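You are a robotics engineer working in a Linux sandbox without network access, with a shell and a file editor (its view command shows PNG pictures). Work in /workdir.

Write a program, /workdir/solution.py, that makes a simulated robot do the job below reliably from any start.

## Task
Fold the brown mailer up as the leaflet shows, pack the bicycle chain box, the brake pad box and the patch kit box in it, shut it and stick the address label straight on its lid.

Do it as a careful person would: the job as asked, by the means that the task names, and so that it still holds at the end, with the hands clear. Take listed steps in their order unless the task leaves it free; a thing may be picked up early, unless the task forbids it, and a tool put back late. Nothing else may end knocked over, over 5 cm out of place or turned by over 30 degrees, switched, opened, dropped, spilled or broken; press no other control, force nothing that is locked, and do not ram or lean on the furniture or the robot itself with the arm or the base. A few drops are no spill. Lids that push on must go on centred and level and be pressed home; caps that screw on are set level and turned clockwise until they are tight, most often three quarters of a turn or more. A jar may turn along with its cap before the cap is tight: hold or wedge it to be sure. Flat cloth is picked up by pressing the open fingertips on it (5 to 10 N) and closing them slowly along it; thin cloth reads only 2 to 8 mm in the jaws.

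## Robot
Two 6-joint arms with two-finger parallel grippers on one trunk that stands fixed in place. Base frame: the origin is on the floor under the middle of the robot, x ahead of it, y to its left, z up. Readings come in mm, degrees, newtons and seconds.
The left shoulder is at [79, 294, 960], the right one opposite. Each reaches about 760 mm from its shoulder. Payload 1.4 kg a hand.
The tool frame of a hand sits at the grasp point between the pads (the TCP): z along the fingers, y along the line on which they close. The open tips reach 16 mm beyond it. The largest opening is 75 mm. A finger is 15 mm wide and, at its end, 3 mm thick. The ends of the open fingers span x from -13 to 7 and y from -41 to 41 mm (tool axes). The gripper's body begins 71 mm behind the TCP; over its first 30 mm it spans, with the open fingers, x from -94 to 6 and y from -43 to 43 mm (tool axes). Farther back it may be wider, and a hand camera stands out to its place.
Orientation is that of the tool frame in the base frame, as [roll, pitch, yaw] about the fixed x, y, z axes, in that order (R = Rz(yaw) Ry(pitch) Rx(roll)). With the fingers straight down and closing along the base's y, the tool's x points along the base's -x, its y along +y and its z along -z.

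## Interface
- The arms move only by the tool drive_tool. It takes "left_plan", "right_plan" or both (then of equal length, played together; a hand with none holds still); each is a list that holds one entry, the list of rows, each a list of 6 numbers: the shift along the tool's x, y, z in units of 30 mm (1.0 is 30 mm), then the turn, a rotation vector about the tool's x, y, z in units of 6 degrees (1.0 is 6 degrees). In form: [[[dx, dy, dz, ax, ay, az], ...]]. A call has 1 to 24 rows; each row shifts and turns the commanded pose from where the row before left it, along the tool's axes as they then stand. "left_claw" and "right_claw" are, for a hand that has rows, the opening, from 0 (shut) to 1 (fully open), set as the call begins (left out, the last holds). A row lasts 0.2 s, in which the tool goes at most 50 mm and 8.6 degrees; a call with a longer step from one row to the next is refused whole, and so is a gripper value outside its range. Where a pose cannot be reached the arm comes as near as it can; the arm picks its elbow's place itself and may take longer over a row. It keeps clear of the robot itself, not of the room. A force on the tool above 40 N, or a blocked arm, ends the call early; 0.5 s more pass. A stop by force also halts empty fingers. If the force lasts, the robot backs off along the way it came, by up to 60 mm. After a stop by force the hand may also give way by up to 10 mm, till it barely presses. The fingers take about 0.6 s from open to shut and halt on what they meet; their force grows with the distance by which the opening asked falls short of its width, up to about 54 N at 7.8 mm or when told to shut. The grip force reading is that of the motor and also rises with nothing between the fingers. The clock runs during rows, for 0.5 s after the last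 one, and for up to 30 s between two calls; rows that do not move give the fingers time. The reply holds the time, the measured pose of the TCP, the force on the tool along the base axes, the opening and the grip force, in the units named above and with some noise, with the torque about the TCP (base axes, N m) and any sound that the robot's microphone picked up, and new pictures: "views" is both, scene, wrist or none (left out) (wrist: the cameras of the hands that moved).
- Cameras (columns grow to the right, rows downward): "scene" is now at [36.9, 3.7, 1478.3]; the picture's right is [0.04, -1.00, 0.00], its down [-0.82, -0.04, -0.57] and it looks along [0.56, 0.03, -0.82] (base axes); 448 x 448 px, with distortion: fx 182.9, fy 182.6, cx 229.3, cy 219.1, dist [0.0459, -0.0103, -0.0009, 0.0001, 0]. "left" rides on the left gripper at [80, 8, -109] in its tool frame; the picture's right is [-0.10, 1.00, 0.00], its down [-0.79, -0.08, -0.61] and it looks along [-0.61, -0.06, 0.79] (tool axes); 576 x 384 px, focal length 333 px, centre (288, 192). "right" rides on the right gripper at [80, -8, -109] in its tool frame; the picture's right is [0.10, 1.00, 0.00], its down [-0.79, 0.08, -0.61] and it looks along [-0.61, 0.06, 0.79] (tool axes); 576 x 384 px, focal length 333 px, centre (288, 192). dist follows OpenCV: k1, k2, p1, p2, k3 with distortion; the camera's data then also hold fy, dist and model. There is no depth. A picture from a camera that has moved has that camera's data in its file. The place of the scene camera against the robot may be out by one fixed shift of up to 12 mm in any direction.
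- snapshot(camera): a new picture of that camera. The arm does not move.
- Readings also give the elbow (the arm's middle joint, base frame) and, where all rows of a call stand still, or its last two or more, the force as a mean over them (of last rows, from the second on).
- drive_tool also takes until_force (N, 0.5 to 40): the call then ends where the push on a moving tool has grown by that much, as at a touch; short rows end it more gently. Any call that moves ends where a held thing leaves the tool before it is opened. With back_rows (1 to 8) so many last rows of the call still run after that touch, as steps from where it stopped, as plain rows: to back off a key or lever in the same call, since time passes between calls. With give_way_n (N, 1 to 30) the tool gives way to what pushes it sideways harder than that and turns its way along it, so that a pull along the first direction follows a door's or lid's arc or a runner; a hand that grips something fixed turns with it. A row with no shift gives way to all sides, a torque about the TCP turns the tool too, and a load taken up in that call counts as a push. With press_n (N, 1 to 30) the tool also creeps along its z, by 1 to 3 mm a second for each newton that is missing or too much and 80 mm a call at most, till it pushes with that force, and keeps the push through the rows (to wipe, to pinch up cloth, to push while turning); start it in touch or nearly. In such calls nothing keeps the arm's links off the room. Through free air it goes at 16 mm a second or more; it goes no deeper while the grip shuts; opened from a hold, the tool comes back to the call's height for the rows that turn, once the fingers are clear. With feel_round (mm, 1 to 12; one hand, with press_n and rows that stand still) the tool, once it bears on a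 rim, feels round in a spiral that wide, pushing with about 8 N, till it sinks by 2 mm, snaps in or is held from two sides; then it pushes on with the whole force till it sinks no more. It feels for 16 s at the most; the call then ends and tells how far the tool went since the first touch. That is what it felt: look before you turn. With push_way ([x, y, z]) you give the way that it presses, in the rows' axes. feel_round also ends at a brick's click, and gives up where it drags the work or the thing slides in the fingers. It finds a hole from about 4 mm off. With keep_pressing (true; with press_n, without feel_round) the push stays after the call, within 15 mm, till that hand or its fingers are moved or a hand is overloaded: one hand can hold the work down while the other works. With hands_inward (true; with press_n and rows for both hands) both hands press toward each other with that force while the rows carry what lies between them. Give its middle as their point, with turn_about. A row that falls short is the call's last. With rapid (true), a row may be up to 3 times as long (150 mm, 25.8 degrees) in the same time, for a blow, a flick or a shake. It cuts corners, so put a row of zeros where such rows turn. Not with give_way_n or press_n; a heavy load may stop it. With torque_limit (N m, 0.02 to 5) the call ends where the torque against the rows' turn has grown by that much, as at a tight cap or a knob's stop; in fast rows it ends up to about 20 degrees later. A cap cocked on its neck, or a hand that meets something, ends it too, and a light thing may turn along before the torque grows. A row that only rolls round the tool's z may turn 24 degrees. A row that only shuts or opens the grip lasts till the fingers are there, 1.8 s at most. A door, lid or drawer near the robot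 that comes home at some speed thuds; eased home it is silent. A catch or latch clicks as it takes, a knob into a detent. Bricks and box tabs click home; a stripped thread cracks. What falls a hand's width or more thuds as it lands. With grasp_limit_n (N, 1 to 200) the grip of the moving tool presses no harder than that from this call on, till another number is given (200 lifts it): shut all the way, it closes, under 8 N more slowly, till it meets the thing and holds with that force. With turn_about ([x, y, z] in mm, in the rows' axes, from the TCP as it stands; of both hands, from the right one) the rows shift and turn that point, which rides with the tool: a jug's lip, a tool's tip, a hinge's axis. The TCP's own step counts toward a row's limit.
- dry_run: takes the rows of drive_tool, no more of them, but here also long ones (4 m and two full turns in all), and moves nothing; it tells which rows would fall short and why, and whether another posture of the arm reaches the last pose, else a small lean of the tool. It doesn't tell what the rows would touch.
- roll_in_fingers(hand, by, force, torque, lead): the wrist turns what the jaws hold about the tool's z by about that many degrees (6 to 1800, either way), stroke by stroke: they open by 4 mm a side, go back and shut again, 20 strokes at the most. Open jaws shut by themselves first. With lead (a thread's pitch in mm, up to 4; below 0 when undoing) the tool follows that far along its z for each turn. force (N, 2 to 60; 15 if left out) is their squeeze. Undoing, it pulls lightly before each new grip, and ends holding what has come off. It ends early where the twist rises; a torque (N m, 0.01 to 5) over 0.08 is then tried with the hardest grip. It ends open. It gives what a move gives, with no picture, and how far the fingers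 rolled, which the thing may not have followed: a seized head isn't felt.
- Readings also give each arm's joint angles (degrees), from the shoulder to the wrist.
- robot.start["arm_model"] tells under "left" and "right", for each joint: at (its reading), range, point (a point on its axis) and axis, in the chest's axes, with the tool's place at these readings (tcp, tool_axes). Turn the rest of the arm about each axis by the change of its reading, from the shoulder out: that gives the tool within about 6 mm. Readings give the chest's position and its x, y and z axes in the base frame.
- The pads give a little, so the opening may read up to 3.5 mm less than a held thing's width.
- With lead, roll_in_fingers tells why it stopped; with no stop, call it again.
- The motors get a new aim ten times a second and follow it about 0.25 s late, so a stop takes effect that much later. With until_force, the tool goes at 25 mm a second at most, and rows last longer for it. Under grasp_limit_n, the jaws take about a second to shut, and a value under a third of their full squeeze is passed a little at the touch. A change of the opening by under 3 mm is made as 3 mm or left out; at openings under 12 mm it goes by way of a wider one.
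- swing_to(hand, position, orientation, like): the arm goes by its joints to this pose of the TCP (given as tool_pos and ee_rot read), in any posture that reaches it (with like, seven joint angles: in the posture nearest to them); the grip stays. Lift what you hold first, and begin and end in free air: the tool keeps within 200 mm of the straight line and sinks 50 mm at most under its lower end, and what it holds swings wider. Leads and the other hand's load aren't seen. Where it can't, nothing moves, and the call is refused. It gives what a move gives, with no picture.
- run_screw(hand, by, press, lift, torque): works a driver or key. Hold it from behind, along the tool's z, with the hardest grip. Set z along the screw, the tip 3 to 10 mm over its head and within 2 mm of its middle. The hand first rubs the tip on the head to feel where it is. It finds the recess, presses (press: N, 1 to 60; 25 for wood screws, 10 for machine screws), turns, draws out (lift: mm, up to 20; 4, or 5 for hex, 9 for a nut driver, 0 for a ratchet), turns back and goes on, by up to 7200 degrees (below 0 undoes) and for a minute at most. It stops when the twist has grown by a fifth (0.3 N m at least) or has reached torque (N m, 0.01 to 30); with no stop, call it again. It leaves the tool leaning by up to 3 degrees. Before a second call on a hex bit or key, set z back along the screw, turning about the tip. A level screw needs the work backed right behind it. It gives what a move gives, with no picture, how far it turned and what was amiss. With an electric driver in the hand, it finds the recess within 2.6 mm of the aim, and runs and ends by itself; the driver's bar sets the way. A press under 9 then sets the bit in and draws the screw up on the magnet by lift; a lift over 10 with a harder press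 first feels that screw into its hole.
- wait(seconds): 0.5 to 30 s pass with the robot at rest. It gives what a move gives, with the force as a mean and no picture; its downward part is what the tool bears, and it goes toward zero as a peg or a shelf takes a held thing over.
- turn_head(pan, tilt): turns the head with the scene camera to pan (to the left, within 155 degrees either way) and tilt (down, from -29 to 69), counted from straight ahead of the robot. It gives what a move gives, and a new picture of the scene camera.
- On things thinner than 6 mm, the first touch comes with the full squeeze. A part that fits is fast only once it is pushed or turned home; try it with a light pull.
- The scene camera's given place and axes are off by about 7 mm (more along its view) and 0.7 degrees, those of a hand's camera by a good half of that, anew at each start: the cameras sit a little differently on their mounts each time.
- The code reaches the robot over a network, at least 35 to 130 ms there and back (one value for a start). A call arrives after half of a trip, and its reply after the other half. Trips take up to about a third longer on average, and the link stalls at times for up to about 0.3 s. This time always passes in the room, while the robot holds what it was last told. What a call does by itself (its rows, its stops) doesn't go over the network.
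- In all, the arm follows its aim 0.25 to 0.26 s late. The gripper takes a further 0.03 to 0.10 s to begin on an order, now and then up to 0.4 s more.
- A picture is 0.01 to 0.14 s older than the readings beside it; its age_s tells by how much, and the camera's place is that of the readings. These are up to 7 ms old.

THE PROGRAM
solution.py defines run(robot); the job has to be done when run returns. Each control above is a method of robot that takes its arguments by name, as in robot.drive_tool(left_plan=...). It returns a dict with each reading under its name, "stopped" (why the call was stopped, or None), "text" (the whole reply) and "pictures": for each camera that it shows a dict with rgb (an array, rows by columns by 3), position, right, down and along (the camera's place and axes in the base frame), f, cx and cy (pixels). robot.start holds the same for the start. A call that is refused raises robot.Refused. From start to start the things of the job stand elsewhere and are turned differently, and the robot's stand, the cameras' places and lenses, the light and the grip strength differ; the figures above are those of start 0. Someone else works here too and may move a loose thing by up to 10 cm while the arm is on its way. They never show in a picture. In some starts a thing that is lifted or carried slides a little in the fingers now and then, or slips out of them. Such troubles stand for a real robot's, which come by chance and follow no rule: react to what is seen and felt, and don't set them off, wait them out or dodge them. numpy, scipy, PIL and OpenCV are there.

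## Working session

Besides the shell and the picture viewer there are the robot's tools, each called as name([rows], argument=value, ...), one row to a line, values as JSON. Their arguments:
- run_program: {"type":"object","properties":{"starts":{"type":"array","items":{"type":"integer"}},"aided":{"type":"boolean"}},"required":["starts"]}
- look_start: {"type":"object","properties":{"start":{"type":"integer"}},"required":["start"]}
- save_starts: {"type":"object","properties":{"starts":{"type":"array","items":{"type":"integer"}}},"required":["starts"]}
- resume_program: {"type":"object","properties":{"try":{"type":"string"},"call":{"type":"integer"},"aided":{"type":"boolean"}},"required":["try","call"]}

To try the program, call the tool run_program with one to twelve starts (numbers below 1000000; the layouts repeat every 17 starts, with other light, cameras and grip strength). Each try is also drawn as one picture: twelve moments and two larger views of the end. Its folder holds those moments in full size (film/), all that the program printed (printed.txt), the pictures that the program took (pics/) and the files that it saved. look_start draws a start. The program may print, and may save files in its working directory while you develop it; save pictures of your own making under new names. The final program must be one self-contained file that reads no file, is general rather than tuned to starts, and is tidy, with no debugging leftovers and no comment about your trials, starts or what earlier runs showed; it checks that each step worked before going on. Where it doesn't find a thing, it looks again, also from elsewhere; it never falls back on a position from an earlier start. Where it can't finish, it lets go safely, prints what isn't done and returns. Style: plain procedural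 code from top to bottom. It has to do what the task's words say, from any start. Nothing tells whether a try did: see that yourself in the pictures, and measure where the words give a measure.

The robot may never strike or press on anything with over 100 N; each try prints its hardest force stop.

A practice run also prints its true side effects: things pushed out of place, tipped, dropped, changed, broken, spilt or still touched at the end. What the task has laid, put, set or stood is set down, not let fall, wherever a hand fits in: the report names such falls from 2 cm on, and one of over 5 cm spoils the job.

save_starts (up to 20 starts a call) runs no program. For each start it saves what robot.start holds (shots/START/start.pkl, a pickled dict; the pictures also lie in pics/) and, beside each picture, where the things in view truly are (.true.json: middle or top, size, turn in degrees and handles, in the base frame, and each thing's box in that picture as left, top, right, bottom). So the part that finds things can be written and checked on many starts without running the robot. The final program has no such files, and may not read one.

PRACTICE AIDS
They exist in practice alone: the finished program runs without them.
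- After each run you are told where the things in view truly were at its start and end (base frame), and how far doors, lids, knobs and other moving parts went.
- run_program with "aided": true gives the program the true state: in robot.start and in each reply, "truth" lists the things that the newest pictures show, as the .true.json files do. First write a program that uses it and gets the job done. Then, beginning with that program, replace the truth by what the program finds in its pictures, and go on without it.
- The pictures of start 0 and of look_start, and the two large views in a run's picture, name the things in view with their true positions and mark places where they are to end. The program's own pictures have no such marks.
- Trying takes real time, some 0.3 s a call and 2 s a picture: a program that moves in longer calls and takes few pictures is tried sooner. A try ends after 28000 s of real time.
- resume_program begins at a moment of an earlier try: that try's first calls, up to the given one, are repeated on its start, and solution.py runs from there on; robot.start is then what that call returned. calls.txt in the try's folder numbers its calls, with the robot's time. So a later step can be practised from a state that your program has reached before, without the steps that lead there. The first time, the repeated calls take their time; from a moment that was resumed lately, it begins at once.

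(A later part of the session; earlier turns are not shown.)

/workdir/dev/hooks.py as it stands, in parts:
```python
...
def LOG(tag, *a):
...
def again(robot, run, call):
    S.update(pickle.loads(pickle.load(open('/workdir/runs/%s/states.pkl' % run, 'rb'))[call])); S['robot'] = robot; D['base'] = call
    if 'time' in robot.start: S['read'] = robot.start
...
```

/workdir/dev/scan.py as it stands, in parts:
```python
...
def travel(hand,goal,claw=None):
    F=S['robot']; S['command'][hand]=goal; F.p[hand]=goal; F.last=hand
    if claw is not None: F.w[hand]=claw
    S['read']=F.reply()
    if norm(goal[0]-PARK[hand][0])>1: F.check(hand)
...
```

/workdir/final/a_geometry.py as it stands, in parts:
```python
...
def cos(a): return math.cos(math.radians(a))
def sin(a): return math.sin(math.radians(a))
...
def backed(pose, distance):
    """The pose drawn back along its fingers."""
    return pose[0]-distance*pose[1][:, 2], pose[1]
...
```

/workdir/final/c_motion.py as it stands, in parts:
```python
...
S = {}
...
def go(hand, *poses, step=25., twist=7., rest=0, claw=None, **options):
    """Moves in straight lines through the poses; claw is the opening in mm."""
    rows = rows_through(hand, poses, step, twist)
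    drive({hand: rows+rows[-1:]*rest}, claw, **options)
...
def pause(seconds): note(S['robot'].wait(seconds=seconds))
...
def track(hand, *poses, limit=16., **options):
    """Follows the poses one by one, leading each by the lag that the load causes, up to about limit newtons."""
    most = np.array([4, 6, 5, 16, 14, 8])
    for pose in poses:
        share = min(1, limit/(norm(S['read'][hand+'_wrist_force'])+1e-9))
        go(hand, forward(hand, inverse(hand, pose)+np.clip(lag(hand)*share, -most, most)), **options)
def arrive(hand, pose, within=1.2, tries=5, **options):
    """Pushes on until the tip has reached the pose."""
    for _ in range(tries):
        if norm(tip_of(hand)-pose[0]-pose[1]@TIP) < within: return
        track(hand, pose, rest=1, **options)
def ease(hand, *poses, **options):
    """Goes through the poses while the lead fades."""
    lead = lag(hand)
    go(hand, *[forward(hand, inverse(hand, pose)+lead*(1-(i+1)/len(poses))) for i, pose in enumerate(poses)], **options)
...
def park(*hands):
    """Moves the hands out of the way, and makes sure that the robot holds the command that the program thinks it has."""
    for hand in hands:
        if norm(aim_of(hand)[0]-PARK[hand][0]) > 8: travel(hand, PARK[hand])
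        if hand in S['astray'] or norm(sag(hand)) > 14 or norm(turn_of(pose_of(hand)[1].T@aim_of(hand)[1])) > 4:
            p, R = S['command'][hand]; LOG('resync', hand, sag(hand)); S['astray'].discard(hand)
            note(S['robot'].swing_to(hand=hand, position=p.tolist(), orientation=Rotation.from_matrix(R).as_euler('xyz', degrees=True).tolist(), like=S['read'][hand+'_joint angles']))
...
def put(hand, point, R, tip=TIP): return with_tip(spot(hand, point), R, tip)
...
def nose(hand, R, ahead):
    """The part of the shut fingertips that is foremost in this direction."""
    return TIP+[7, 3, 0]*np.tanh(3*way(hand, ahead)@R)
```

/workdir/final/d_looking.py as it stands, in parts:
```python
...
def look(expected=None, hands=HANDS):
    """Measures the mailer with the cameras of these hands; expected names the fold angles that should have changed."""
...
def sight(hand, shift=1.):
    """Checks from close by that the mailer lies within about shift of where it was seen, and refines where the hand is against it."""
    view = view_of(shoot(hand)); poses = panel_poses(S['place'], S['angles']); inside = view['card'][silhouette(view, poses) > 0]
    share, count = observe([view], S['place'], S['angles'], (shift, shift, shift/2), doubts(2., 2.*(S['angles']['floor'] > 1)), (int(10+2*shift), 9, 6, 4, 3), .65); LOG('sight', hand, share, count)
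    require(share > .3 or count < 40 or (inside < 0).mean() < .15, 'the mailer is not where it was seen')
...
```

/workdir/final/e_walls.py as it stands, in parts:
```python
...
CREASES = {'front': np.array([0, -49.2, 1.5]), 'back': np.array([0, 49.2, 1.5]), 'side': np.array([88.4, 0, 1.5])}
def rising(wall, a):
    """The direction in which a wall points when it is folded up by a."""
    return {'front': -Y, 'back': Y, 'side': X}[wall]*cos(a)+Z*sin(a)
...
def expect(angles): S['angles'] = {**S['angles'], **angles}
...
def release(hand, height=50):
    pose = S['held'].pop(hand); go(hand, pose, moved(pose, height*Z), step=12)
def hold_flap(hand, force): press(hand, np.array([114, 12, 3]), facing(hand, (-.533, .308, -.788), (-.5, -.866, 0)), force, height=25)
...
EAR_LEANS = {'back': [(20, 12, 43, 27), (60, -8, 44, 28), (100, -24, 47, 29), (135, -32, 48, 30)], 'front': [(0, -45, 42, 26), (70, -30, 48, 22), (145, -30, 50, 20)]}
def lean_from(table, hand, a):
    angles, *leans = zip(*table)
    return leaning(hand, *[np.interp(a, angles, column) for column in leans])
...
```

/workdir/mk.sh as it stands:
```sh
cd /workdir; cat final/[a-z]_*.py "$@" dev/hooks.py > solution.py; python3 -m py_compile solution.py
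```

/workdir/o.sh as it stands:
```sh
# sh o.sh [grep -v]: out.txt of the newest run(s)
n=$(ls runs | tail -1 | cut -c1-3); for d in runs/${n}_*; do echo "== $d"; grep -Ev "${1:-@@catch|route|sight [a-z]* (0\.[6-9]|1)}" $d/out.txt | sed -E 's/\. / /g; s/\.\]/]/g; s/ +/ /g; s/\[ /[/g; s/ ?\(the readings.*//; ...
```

resume_program(try="088_start208", call=254, aided=true)

```text
start 208: the program ran to its end; ended at 505 s after 34 calls; force stops 0; side effects: spares mailer left side is still touched; picture: runs/097_start208/film.png
truly, at the start (base frame, mm): brown mailer middle [482.0, -6.0, 751.0], turned -100.0 degrees; bicycle chain box middle [457.0, 357.0, 760.0], turned -156.0 degrees; brown mailer inside top [486.0, -6.0, 753.0], turned -100.0 degrees; brake pad box middle [651.0, 264.0, 759.0], turned 140.0 degrees; patch kit box middle [435.0, -379.0, 760.0], turned -4.0 degrees; address label middle [579.0, -228.0, 826.0], turned -112.0 degrees; brown mailer right front ear middle [389.0, -97.0, 751.0], turned to -0.0 degrees (shut 90.0, open 0.0); brown mailer left front ear middle [427.0, 112.0, 751.0], turned to -0.0 degrees (shut 90.0, open 0.0); brown mailer front wall middle [407.0, 8.0, 751.0], turned to 0.0 degrees (shut 90.0, open 0.0); brown mailer right inner wall middle [450.0, -180.0, 751.0], turned to -0.0 degrees (shut 90.0, open 0.0); brown mailer right wall top middle [456.0, -150.0, 751.0], turned to -0.0 degrees (shut 90.0, open 0.0); brown mailer right outer wall middle [461.0, -120.0, 751.0], turned to -0.0 degrees (shut 90.0, open 0.0); brown mailer left outer wall middle [503.0, 108.0, 751.0], turned to -0.0 degrees (shut 90.0, open 0.0); brown mailer left wall top middle [508.0, 139.0, 751.0], turned to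 -0.0 degrees (shut 90.0, open 0.0); brown mailer left inner wall middle [514.0, 168.0, 751.0], turned to -0.0 degrees (shut 90.0, open 0.0); brown mailer right back ear middle [537.0, -124.0, 751.0], turned to 0.0 degrees (shut 90.0, open 0.0)
truly, at the end (base frame, mm): brown mailer middle [399.0, 76.0, 752.0], turned -94.0 degrees; bicycle chain box middle [451.0, 415.0, 760.0], turned -180.0 degrees; brown mailer inside top [403.0, 76.0, 753.0], turned -94.0 degrees; brake pad box middle [651.0, 264.0, 759.0], turned 140.0 degrees; address label middle [579.0, -228.0, 826.0], turned -112.0 degrees; brown mailer left outer wall middle [407.0, 192.0, 751.0], turned to -0.0 degrees (shut 90.0, open 0.0); brown mailer left wall top middle [409.0, 223.0, 752.0], turned to 1.2 degrees (shut 90.0, open 0.0); brown mailer left inner wall middle [411.0, 253.0, 752.0], turned to 0.0 degrees (shut 90.0, open 0.0); brown mailer left front ear middle [351.0, 185.0, 777.0], turned to -12.6 degrees (shut 90.0, open 0.0); brown mailer left back ear middle [463.0, 178.0, 776.0], turned to -4.1 degrees (shut 90.0, open 0.0); brown mailer right wall top middle [389.0, -70.0, 752.0], turned to 0.4 degrees (shut 90.0, open 0.0); brown mailer right inner wall middle [387.0, -100.0, 752.0], turned to 0.1 degrees (shut 90.0, open 0.0); brown mailer right front ear middle [337.0, -26.0, 777.0], turned to -12.6 degrees (shut 90.0, open 0.0); brown mailer right outer wall middle [391.0, -40.0, 752.0], turned to -0.0 degrees (shut 90.0, open 0.0); brown mailer right back ear middle [428.0, -15.0, 782.0], turned to 80.1 degrees (shut 90.0, open 0.0); brown mailer right lid wing middle [467.0, -25.0, 851.0], turned to 0.1 degrees (shut 90.0, open 0.0)
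truly, parts that move: brown mailer right front ear turns from 90 (shut) to 0 (open) degrees: -0 at the start, -28.6 to -0 on the way, -12.6 at the end; brown mailer left front ear turns from 90 (shut) to 0 (open) degrees: -0 at the start, -28.6 to -0 on the way, -12.6 at the end; brown mailer front wall turns from 90 (shut) to 0 (open) degrees: 0 at the start, 0 to 148.8 on the way, 87.7 at the end; brown mailer right inner wall turns from 90 (shut) to 0 (open) degrees: -0 at the start, -0 to 0.1 on the way, 0.1 at the end; brown mailer right wall top turns from 90 (shut) to 0 (open) degrees: -0 at the start, -0 to 0.4 on the way, 0.4 at the end; brown mailer right outer wall turns from 90 (shut) to 0 (open) degrees: -0 at the start, -0.6 to 3 on the way, -0 at the end; brown mailer left outer wall turns from 90 (shut) to 0 (open) degrees: -0 at the start, -0 to 3.2 on the way, -0 at the end; brown mailer left wall top turns from 90 (shut) to 0 (open) degrees: -0 at the start, -0 to 1.5 on the way, 1.2 at the end
```

```bash
cd /workdir; sh o.sh
```

```text
== runs/097_start208
257 rest 81.6 
262 @a r [123 73 32] [1 -3 1] w0 -16.5 rbe=0 B[1 -2 0] t0
264 @a r [124 60 34] [0 -1 0] w0 -0.41 rbe=8 B[1 -2 0] t0
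266 @a r [123 48 34] [1 -2 0] w0 15.6 rbe=14 rfe=-13 B[1 -2 0] t0
268 @a r [123 40 32] [-0 -1 0] w0 31.7 rbe=22 B[1 -2 0] t0
270 @a r [120 32 32] [-1 -2 0] w0 47.7 rbe=33 B[1 -2 0] t0
272 @a r [114 27 29] [-1 -2 -2] w0 63.8 rbe=45 B[1 -2 0] t0
274 @a r [103 20 27] [-1 -2 -1] w0 79.8 rbe=68 B[1 -2 0] t0
276 @a r [92 13 22] [-2 2 -1] w0 95.9 rbe=88 B[1 -2 0] t0
278 @a r [81 8 19] [-2 1 0] w0 111.9 rbe=100 B[1 -2 0] t0
280 @a r [69 9 17] [-2 2 -2] w0 128.0 bw=79 rbe=115 B[1 -2 0] t0
282 @a r [57 23 19] [-1 1 -3] w0 bw=76 rbe=142 B[1 -2 0] t0
283 @ear r [57 23 19] [-1 1 -3] w0 B[1 -2 0] t0
286 @a r [102 13 24] [0 0 -0] w0 rbe=80 B[1 -2 0] t0
288 @end r [145 -4 61] [2 -3 3] w0 B[1 -2 0] t0
END calls 34 sim 505.3 real 83 cpu 2
```

```bash
cd /workdir; cat > dev/x1.py <<'EOF'
def fold_ear(hand, wall):
    def behind(a):
        upright = min(91,rest+np.interp(a, [first+15, first+45, 90, 140], [0, 8, 6, 0])); up = np.interp(a, [60, 110, 142], [35, 27, 14])
        inward = rising(wall, upright+90); outside = sin(a)*X-cos(a)*inward; R = lean_from(EAR_LEANS[wall], hand, a)
        return put(hand, CREASES[wall]+85*X+up*rising(wall, upright)+36*(cos(a)*X+sin(a)*inward)+1.5*outside, R, nose(hand, R, -outside))
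    first = max(S['angles'][hand+' '+wall+' ear']-29, -38); rest = S['angles'][wall]; LOG('rest',rest)
    travel(hand, backed(behind(first), 55), 0); sight(hand); go(hand, behind(first), step=12)
    go(hand, *[behind(a) for a in np.linspace(first+15, 128, 10)], step=5); LOG('@a', hand)
    track(hand, behind(142), limit=6); LOG('@a', hand); arrive(hand, behind(142), 2, 3, limit=6); LOG('@ear', hand); pause(2)
    ease(hand, *[behind(a) for a in (120, 97, 75)], step=10); LOG('@a',hand); go(hand, behind(60), backed(behind(60), 55)); expect({hand+' '+wall+' ear': 79}); LOG('@end',hand)
def main(robot):
    again(robot,'088_start208',254); hold_flap('left',18); fold_ear('right','back'); park('right'); release('left',25); park('left'); look()
    hold_flap('right',18); fold_ear('left','back'); park('left'); release('right',25); park('right'); look()
EOF
sh mk.sh dev/x1.py
```

```text
(no output)
```

resume_program(try="088_start208", call=254, aided=true)

```text
start 208: the program ran to its end; ended at 568 s after 54 calls; force stops 0; side effects: none; picture: runs/098_start208/film.png
truly, at the start (base frame, mm): brown mailer middle [482.0, -6.0, 751.0], turned -100.0 degrees; bicycle chain box middle [457.0, 357.0, 760.0], turned -156.0 degrees; brown mailer inside top [486.0, -6.0, 753.0], turned -100.0 degrees; brake pad box middle [651.0, 264.0, 759.0], turned 140.0 degrees; patch kit box middle [435.0, -379.0, 760.0], turned -4.0 degrees; address label middle [579.0, -228.0, 826.0], turned -112.0 degrees; brown mailer right front ear middle [389.0, -97.0, 751.0], turned to -0.0 degrees (shut 90.0, open 0.0); brown mailer left front ear middle [427.0, 112.0, 751.0], turned to -0.0 degrees (shut 90.0, open 0.0); brown mailer front wall middle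 [407.0, 8.0, 751.0], turned to 0.0 degrees (shut 90.0, open 0.0); brown mailer right inner wall middle [450.0, -180.0, 751.0], turned to -0.0 degrees (shut 90.0, open 0.0); brown mailer right wall top middle [456.0, -150.0, 751.0], turned to -0.0 degrees (shut 90.0, open 0.0); brown mailer right outer wall middle [461.0, -120.0, 751.0], turned to -0.0 degrees (shut 90.0, open 0.0); brown mailer left outer wall middle [503.0, 108.0, 751.0], turned to -0.0 degrees (shut 90.0, open 0.0); brown mailer left wall top middle [508.0, 139.0, 751.0], turned to -0.0 degrees (shut 90.0, open 0.0); brown mailer left inner wall middle [514.0, 168.0, 751.0], turned to -0.0 degrees (shut 90.0, open 0.0); brown mailer right back ear middle [537.0, -124.0, 751.0], turned to 0.0 degrees (shut 90.0, open 0.0)
truly, at the end (base frame, mm): brown mailer middle [399.0, 76.0, 751.0], turned -94.0 degrees; bicycle chain box middle [451.0, 415.0, 760.0], turned -180.0 degrees; brown mailer inside top [403.0, 76.0, 753.0], turned -94.0 degrees; brake pad box middle [651.0, 264.0, 759.0], turned 140.0 degrees; patch kit box middle [435.0, -379.0, 760.0], turned -4.0 degrees; address label middle [579.0, -228.0, 826.0], turned -112.0 degrees; brown mailer left front ear middle [352.0, 185.0, 777.0], turned to -12.6 degrees (shut 90.0, open 0.0); brown mailer left inner wall middle [411.0, 253.0, 752.0], turned to 0.0 degrees (shut 90.0, open 0.0); brown mailer left wall top middle [409.0, 223.0, 752.0], turned to 1.2 degrees (shut 90.0, open 0.0); brown mailer left outer wall middle [407.0, 192.0, 752.0], turned to 0.0 degrees (shut 90.0, open 0.0); brown mailer front wall middle [349.0, 80.0, 779.0], turned to 87.7 degrees (shut 90.0, open 0.0); brown mailer left lid wing middle [496.0, 167.0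, 845.0], turned to 1.3 degrees (shut 90.0, open 0.0); brown mailer left back ear middle [468.0, 178.0, 774.0], turned to -6.2 degrees (shut 90.0, open 0.0); brown mailer right inner wall middle [388.0, -100.0, 752.0], turned to 0.3 degrees (shut 90.0, open 0.0); brown mailer right front ear middle [338.0, -25.0, 777.0], turned to -12.6 degrees (shut 90.0, open 0.0); brown mailer right wall top middle [390.0, -70.0, 752.0], turned to 0.5 degrees (shut 90.0, open 0.0)
truly, parts that move: brown mailer right front ear turns from 90 (shut) to 0 (open) degrees: -0 at the start, -12.6 to -0 on the way, -12.6 at the end; brown mailer left front ear turns from 90 (shut) to 0 (open) degrees: -0 at the start, -12.6 to -0 on the way, -12.6 at the end; brown mailer front wall turns from 90 (shut) to 0 (open) degrees: 0 at the start, 0 to 87.8 on the way, 87.7 at the end; brown mailer right inner wall turns from 90 (shut) to 0 (open) degrees: -0 at the start, -0 to 0.3 on the way, 0.3 at the end; brown mailer right wall top turns from 90 (shut) to 0 (open) degrees: -0 at the start, -0 to 0.5 on the way, 0.5 at the end; brown mailer right outer wall turns from 90 (shut) to 0 (open) degrees: -0 at the start, -0.4 to -0 on the way, -0 at the end; brown mailer left outer wall turns from 90 (shut) to 0 (open) degrees: -0 at the start, -0 to 0.1 on the way, 0 at the end; brown mailer left wall top turns from 90 (shut) to 0 (open) degrees: -0 at the start, -0 to 1.2 on the way, 1.2 at the end
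```

```bash
cd /workdir; sh o.sh
```

```text
== runs/098_start208
257 rest 81.8 
263 @a r [69 9 16] [-2 2 -2] w0 bw=79 rbe=116 B[1 -3 0] t0
265 @a r [54 20 16] [-2 3 -2] w0 bw=77 rbe=143 B[1 -3 0] t0
267 @ear r [55 23 16] [-1 2 -0] w0 rbe=145 B[1 -3 0] t0
270 @a r [102 13 29] [1 -0 0] w0 rbe=83 B[1 -3 0] t0
272 @end r [146 -4 65] [1 -2 -0] w0 B[1 -3 0] t0
281 look 0.82 at [399 77 -94] err [-0.1 1.1 0 ] fw-6 lfe+15 lbe+6 | fw=88 bw=77 lfe=-13 lbe=-4 rfe=-13 rbe=83
284 rest 75.5 
290 @a l [66 11 20] [-0 -1 0] w0 lbe=-6 bw=66 B[1 -2 0] t0
292 @a l [56 21 18] [-0 0 0] w0 B[1 -2 0] t0
294 @ear l [55 26 19] [-0 0 -1] w0 B[1 -2 0] t0
297 @a l [99 11 30] [-0 0 2] w0 B[1 -2 0] t0
299 @end l [145 -5 66] [1 -1 2] w0 B[1 -2 0] t0
308 look 0.87 at [400 79 -94] err [0.8 2.7 0.1] fw-8 lfe+5 lbe+11 llw+4 rfe+5 | fw=88 bw=66 lfe=-13 lbe=-6 rfe=-13 rbe=83
END calls 54 sim 568.4 real 185 cpu 6
```

```bash
cd /workdir; ls; ls final dev; wc -l final/*; cat dev/x1.py
```

```text
__pycache__
build.sh
dev
dry_all.sh
final
last.sh
mk.sh
o.sh
outs.sh
pics
runs
seg.sh
shots
solution.py
start0
tmp
dev:
base.py
collect.py
core.py
dry.py
e1.py
e10.py
e11.py
e12.py
e13.py
e14.py
e15.py
e16.py
e17.py
e18.py
e19.py
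e2.py
e20.py
e21.py
e22.py
e23.py
e24.py
e25.py
e26.py
e27.py
e28.py
e29.py
e3.py
e30.py
e31.py
e32.py
e33.py
e34.py
e35.py
e36.py
e37.py
e38.py
e39.py
e4.py
e40.py
e41.py
e42.py
e43.py
e44.py
e5.py
e6.py
e7.py
e8.py
e9.py
f1.py
f2.py
f3.py
f4.py
fake.py
hooks.py
kin.py
log.py
mailer.py
off.py
plan.py
scan.py
sheet.py
skills.py
steps.py
tr.py
vis.py
vt.py
x1.py

final:
a_geometry.py
b_vision.py
c_motion.py
d_looking.py
e_walls.py
f_sides.py
g_boxes.py
h_lid.py
i_label.py
j_main.py
  107 final/a_geometry.py
  196 final/b_vision.py
  183 final/c_motion.py
  170 final/d_looking.py
  163 final/e_walls.py
  134 final/f_sides.py
  113 final/g_boxes.py
   55 final/h_lid.py
   70 final/i_label.py
   61 final/j_main.py
 1252 total
def fold_ear(hand, wall):
    def behind(a):
        upright = min(91,rest+np.interp(a, [first+15, first+45, 90, 140], [0, 8, 6, 0])); up = np.interp(a, [60, 110, 142], [35, 27, 14])
        inward = rising(wall, upright+90); outside = sin(a)*X-cos(a)*inward; R = lean_from(EAR_LEANS[wall], hand, a)
        return put(hand, CREASES[wall]+85*X+up*rising(wall, upright)+36*(cos(a)*X+sin(a)*inward)+1.5*outside, R, nose(hand, R, -outside))
    first = max(S['angles'][hand+' '+wall+' ear']-29, -38); rest = S['angles'][wall]; LOG('rest',rest)
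    travel(hand, backed(behind(first), 55), 0); sight(hand); go(hand, behind(first), step=12)
    go(hand, *[behind(a) for a in np.linspace(first+15, 128, 10)], step=5); LOG('@a', hand)
    track(hand, behind(142), limit=6); LOG('@a', hand); arrive(hand, behind(142), 2, 3, limit=6); LOG('@ear', hand); pause(2)
    ease(hand, *[behind(a) for a in (120, 97, 75)], step=10); LOG('@a',hand); go(hand, behind(60), backed(behind(60), 55)); expect({hand+' '+wall+' ear': 79}); LOG('@end',hand)
def main(robot):
    again(robot,'088_start208',254); hold_flap('left',18); fold_ear('right','back'); park('right'); release('left',25); park('left'); look()
    hold_flap('right',18); fold_ear('left','back'); park('left'); release('right',25); park('right'); look()
```

```bash
cd /workdir; cat final/e_walls.py
```

```text
#: Holding the mailer down and moving it
TIP_EDGE = np.array([5, 0, 16.])
CREASES = {'front': np.array([0, -49.2, 1.5]), 'back': np.array([0, 49.2, 1.5]), 'side': np.array([88.4, 0, 1.5])}
def rising(wall, a):
    """The direction in which a wall points when it is folded up by a."""
    return {'front': -Y, 'back': Y, 'side': X}[wall]*cos(a)+Z*sin(a)
def blank(): return bool(max(S['angles']['front'], S['angles']['back']) < 25)
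def expect(angles): S['angles'] = {**S['angles'], **angles}
def press(hand, point, R, force, tip=TIP, height=45):
    """Holds the mailer down at a point with the shut fingertips."""
    travel(hand, put(hand, point+height*Z, R, tip), 0); sight(hand); pose = put(hand, point, R, tip)
    go(hand, moved(pose, 8*Z), pose, pushing(hand, pose, -force*Z, tip), step=8, rest=1); S['held'][hand] = pose
def release(hand, height=50):
    pose = S['held'].pop(hand); go(hand, pose, moved(pose, height*Z), step=12)
def hold_flap(hand, force): press(hand, np.array([114, 12, 3]), facing(hand, (-.533, .308, -.788), (-.5, -.866, 0)), force, height=25)
def hold_floor(hand): press(hand, np.array([23, -3, 3]), leaning(hand, 90, 35.5, 7), 22)
def side_hand(hand, out, near=37): return facing(hand, (-sin(out)*cos(near), sin(near), -cos(out)*cos(near)), (-sin(out)*sin(near), -cos(near), -cos(out)*sin(near)))
def hold_wall(hand):
    """Pinches a locked side wall and bears down on it."""
    def at(z): return put(hand, (85, 4-z/2, z), side_hand(hand, 0, 42))
    travel(hand, at(85), 34); sight(hand); go(hand, at(70)); settle(hand, at(70)); go(hand, at(38), step=10, rest=1); grip(hand, 0, 5, grasp_limit_n=30)
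    require(3 < width_of(hand) < 14, 'the side wall is not between the fingers')
    S['held'][hand] = pose_of(hand); go(hand, pushing(hand, pose_of(hand), -14*Z), step=8, rest=1); LOG('@wall', hand)
def leave_wall(hand):
    S['held'].pop(hand); relax(hand); grip(hand, 30, 3); withdraw(hand, 60); park(hand)
def slide(goal, force=8.):
    """Drags the mailer toward a place, at most 35 degrees round, with a fingertip of each hand."""
    start = S['place']; change = (goal-start)*1.12; change[2] = np.clip(wrap(goal[2]-start[2])*1.12, -35, 35); change[:2] *= min(1, 150/(norm(change[:2])+1))
    midway = rot_z(-start[2]-change[2]/2); across = midway@-Y; across *= min(105, 72/(abs(across[1])+1e-9)); ahead = 18*midway@X
    if S['angles']['back'] > 20: across, ahead = 125*X, 0*X
    def touch(hand, share, R):
        place = start+change*share
        return with_tip(np.array([*place[:2], TABLE+CARD])+rot_z(place[2])@(ahead-SIDE[hand]*across), R)
    def room(turned):
        rooms = [7]
        for share in (0, .5, 1):
            poses = {hand: touch(hand, share, R) for hand, R in turned.items()}; arms = [beads(hand, moved(pose, 30*Z), 0) for hand, pose in poses.items()]
            rooms += [reach(hand, pose) for hand, pose in poses.items()]+[distance_to(blocks, *arm)/4 for arm in arms]+[gap_between(*arms)/3]
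        return min(rooms+[distance_to(raised, *beads(hand, touch(hand, 0, R), 0))/2 for hand, R in turned.items() if raised])
    raised = [panel for panel in mailer_blocks() if panel[1][2] > TABLE+12]; blocks = fixed_blocks()+box_blocks(); leans = ((0, 15, 90), (0, 25, 90), (12, 25, 60), (12, 15, 60), (20, 30, 60), (20, 12, 30), (0, 35, 90))
    turned = max(({hand: turn([-SIDE[hand]*out, -near, 0])@rot_z(-SIDE[hand]*yaw)@DOWN for hand in HANDS} for near, out, yaw in leans), key=room)
    for hand, R in turned.items(): travel(hand, moved(touch(hand, 0, R), 45*Z), 0)
    sight('left'); count = int((norm(change[:2])+2.2*abs(change[2]))/10)+2; paths = {}
    for hand, R in turned.items():
        def dragging(share, pull):
            onward = touch(hand, share+.5, R)[0]-touch(hand, share-.5, R)[0]
            return pushing(hand, touch(hand, share, R), force*(.55*pull*unit(onward)*min(1, norm(onward)/10)-Z))
        poses = [moved(touch(hand, 0, R), z*Z) for z in (35, 25, 16, 8, 0)]+[dragging(0, 0)]*3+[dragging(share, 1) for share in np.linspace(0, 1, count)]
        poses += [dragging(1, 1), dragging(1, 0)]+[moved(touch(hand, 1, R), z*Z) for z in (0, 10, 25, 45)]
        rows = [reading_for(hand, pose) for pose in poses]; paths[hand] = [row for a, b in zip([S['command'][hand]]+rows, rows) for row in (between(a, b, .5), b)]
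    drive(paths); S['place'] = start+change/1.12; park(*HANDS); look()
def carry(goal):
    """Takes the front wall between the fingers and moves the mailer to a place."""
    def holding(hand, slant, share):
        pose = on_wall(hand, 'front', min(S['angles']['front'], 90), 25, 38, slant); middle = spot(hand, 0*Z); change = (goal-S['place'])*share; T = rot_z(change[2])
        return middle+change*[1, 1, 0]+T@(pose[0]-middle), T@pose[1]
    def room(option): return min(8, *[reach(option[0], holding(*option, share)) for share in (0, 1)], distance_to(surroundings(), *beads(option[0], holding(*option, 0), 30)))
    hand, slant = max([(hand, slant) for slant in (35, 20, 50) for hand in HANDS], key=room)
    travel(hand, backed(holding(hand, slant, 0), 45), 30); sight(hand); go(hand, holding(hand, slant, 0), step=12); settle(hand, holding(hand, slant, 0)); grip(hand, 0, 5, grasp_limit_n=20)
    go(hand, *[moved(holding(hand, slant, share), sag(hand)) for share in (.25, .5, .75, 1)], step=10, twist=3, rest=1); settle(hand, holding(hand, slant, 1))
    S['place'] = goal; relax(hand); grip(hand, 30, 3); withdraw(hand, 50); park(hand); look()
def misplaced(goal, distance=14, angle=4): return norm((S['place']-goal)[:2]) > distance or abs(wrap(S['place'][2]-goal[2])) > angle
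def bring_to(goal, distance=14, angle=4):
    for _ in range(8):
        if not misplaced(goal, distance, angle): return
        if S['angles']['front'] > 60: carry(goal)
        else: slide(goal)
    require(not misplaced(goal, 2*distance, 2*angle), 'the mailer could not be moved to a place to work on it')
#: The front and back walls. Card springs back by two fifths, so each crease is bent far past square
def tip_up():
    """With the back wall held down, lifts the front edge by friction so that the floor stays tilted."""
    hand = 'right'; force = 7.5; pivot = np.array([62, 49.2, 0])
    R = facing(hand, (0, sin(6.5), -cos(6.5)), X); tip = finger(hand, R, 50, -Y)
    def arc(a, r): return put(hand, pivot+r*rising('front', a), R, tip)
    def push(a, r, inward, up): return pushing(hand, arc(a, r), way(hand, -inward*(rising('front', a)+.2*X)+up*rising('front', a+90)), tip)
    def radius(): return norm((got(hand, tip)-pivot)[1:])
    travel(hand, moved(arc(0, 162), 35*Z), 50); sight(hand)
    go(hand, moved(arc(0, 162), 6*Z), push(0, 162, 0, -2), step=8, rest=1)
    go(hand, push(0, 155, 1, -2), push(0, 155, .6*force, -2), step=6, rest=1)
    go(hand, push(0, radius(), force, -2), step=6, rest=1)
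    for a in range(6, 47, 8): go(hand, push(a, radius(), force, 1.5 if a > 8 else .7), step=5)
    LOG('@tipped', hand, tip); pause(2); r = radius()
    go(hand, *[push(46-22*share, r, force*(1-share), 1.5*(1-share)) for share in (.25, .5, .75, 1)], arc(24, r+22), step=6)
    look({'floor': 20}, (hand,))
def wall_hand(hand, along, slant): return facing(hand, -cos(slant)*along-sin(slant)*X, cos(slant)*X-sin(slant)*along)
def on_wall(hand, wall, a, out, up, slant):
    """The pose that pinches a wall folded by a, this far out to the side and up from its crease."""
    sideways = np.interp(a, [120, 160], [0, -25]); edge = cos(sideways)*X+sin(sideways)*rising(wall, a+90); along = rising(wall, a)
    return put(hand, CREASES[wall]+85*X+(out-85)*edge+up*along, facing(hand, -cos(slant)*along-sin(slant)*edge, cos(slant)*edge-sin(slant)*along))
def bend_pinched(hand, wall, hold, first, most, force, places):
    """Bends a pinched wall to the angle most and eases it back, moving the mailer through the two places meanwhile."""
    def bent(a, down): return pushing(hand, on_wall(hand, wall, a, *hold), -down*Z)
    def angle():
        normal = pose_of(hand)[1][:, 1]@axes_for(hand)
        return atan(-normal@rising(wall, 0), normal[2]) % 180
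    start = S['place']; path = []; a = most
    for share in np.linspace(0, 1, 11):
        S['place'] = start+(places[0]-start)*min(1, 1.6*share); path.append(bent(first+(most-first)*share, force*share**2))
    go(hand, *path, twist=5, rest=1)
    for _ in range(3):
        if abs(most-angle()) > 1.5: a += most-angle(); go(hand, bent(a, force), rest=1)
    LOG('@bent', hand, angle()); pause(3); path = []
    for share in np.linspace(0, 1, 8):
        S['place'] = places[0]+(places[1]-places[0])*max(0, 2*share-1); path.append(bent(a+(.585*most+2-a)*min(1, 1.3*share), 0))
    go(hand, *path, rest=1); relax(hand); grip(hand, 30, 3); withdraw(hand, 60)
def raise_walls():
    """Tilts the floor up, takes the front wall and stands the mailer on its back wall, which bends both creases."""
    bring_to(S['stages']['flat'], 12, 3); hand = 'right'; bent = S['angles']['floor']+S['angles']['back']
    press('left', np.array([34, 96, 3]), facing('left', (-.78, -.19, -.596), X), 22, TIP_EDGE)
    if bent > 8: look({'floor': bent, 'back': 0}, (hand,))
    for _ in range(2):
        if S['angles']['floor'] < 12: tip_up()
    tilt = S['angles']['floor']; require(tilt >= 12, 'the front edge did not stay up')
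    def carrying(a, wall=None):
        along = rising('front', np.interp(a, [20, 55, 90, 112], [45, 66, 92, 112]) if wall is None else wall)
        return put(hand, CREASES['back']+55*X+98.4*rising('front', a)+28*along, wall_hand(hand, along, 35))
    def taking(): return put(hand, CREASES['back']+55*X+126.4*rising('front', tilt), wall_hand(hand, rising('front', 48), 35))
    travel(hand, backed(taking(), 70), 40); sight(hand); go(hand, taking(), step=12); settle(hand, taking()); grip(hand, 0, 5)
    track(hand, *[carrying(a) for a in (22, 34, 46, 58, 70, 80, 90, 98, 105, 105)]); LOG('@stood', hand); pause(3)
    ease(hand, *[carrying(a) for a in (95, 80, 66)], step=12); expect({'floor': 66})
    release('left', 20); go('left', put('left', (110, 96, 80), aim_of('left')[1], TIP_EDGE)); park('left')
    go(hand, *[carrying(a, 70) for a in (50, 35, 20, 10, 5)], step=12); S['place'] = S['stages']['stood']; expect({'floor': 0})
    go(hand, carrying(5, 70), carrying(0, 70), step=8, twist=3, rest=1)
    bend_pinched(hand, 'front', (55, 28, 35), 70, 85, 4, [S['place']]*2); expect({'front': 47, 'back': 50}); park(hand); look()
def fold_back():
    """Pinches the back wall by its left ear and bends it over."""
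    bring_to(S['stages']['stood'], 35, 9); hand = 'left'; rest = S['angles']['back']; a = max(rest, 52); hold = (97, 42, 57)
    def taking(): return moved(on_wall(hand, 'back', a, *hold), way(hand, 80*(rising('back', rest)-rising('back', a)))*[1, 1, .3])
    travel(hand, backed(taking(), 50), 40); sight(hand); settle(hand, backed(taking(), 50)); track(hand, backed(taking(), 25), taking()); grip(hand, 0, 5)
    bend_pinched(hand, 'back', hold, a, 152, 7, [S['stages']['over'], S['stages']['work']-[-2, -4, 4]]); expect({'back': 84}); park(hand); look()
def fold_front():
    """Pushes the front wall over with a fingertip while the other hand holds a side flap."""
    bring_to(S['stages']['work']); hold_flap('left', 28); hand = 'right'; R = wall_hand(hand, rising('front', 54), 25); first = min(S['angles']['front']-18, 70)
    def behind(a): return put(hand, CREASES['front']-45*X+46*rising('front', a)-4.5*rising('front', a+90), R)
    travel(hand, backed(behind(first), 50), 0); sight(hand); go(hand, behind(first), step=12)
    track(hand, *[behind(a) for a in np.linspace(first, 151, 9)[1:]]); arrive(hand, behind(151)); LOG('@front', hand); pause(3)
    ease(hand, *[behind(a) for a in np.linspace(151, 85, 6)[1:]], step=10); go(hand, behind(70), backed(behind(70), 50))
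    expect({'front': 87, **{hand+' front ear': -13 for hand in HANDS}}); park(hand); release('left', 25); park('left'); look()
#: The ears. Each row of a table gives a fold angle and how the hand leans there
EAR_LEANS = {'back': [(20, 12, 43, 27), (60, -8, 44, 28), (100, -24, 47, 29), (135, -32, 48, 30)], 'front': [(0, -45, 42, 26), (70, -30, 48, 22), (145, -30, 50, 20)]}
def lean_from(table, hand, a):
    angles, *leans = zip(*table)
    return leaning(hand, *[np.interp(a, angles, column) for column in leans])
def fold_ear(hand, wall):
    """Pushes an ear round from behind. Its wall gives way to upright at first; at the end a low push spares the wall."""
    def behind(a):
        upright = np.interp(a, [first+15, first+45, 90, 140], [rest, 91, 89, max(rest, 80)]); up = np.interp(a, [40, 115], [26, 13]) if wall == 'back' else 15
        inward = rising(wall, upright+90); outside = sin(a)*X-cos(a)*inward; R = lean_from(EAR_LEANS[wall], hand, a)
        return put(hand, CREASES[wall]+85*X+up*rising(wall, upright)+36*(cos(a)*X+sin(a)*inward)+1.5*outside, R, nose(hand, R, -outside))
    first = max(S['angles'][hand+' '+wall+' ear']-29, -38); rest = S['angles'][wall]
    travel(hand, backed(behind(first), 55), 0); sight(hand); go(hand, behind(first), step=12)
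    go(hand, *[behind(a) for a in np.linspace(first+15, 128, 10)], step=5); track(hand, behind(142), limit=6); arrive(hand, behind(142), 2, 3, limit=6); LOG('@ear', hand); pause(2)
    ease(hand, *[behind(a) for a in (120, 97, 75)], step=10); go(hand, behind(60), backed(behind(60), 55)); expect({hand+' '+wall+' ear': 79})
def open_ears(hand): return [wall for wall in ('back', 'front') if S['angles'][hand+' '+wall+' ear'] < 67 and S['angles'][hand+' outer'] < 20]
def fold_ears(hand):
    holder = OTHER[hand]; bring_to(S['stages']['work'])
    if holder in S['locked']: hold_wall(holder)
    else: hold_flap(holder, 18)
    for wall in open_ears(hand): fold_ear(hand, wall)
    park(hand)
    if holder in S['locked']: leave_wall(holder)
    else: release(holder, 25); park(holder)
    look()
```

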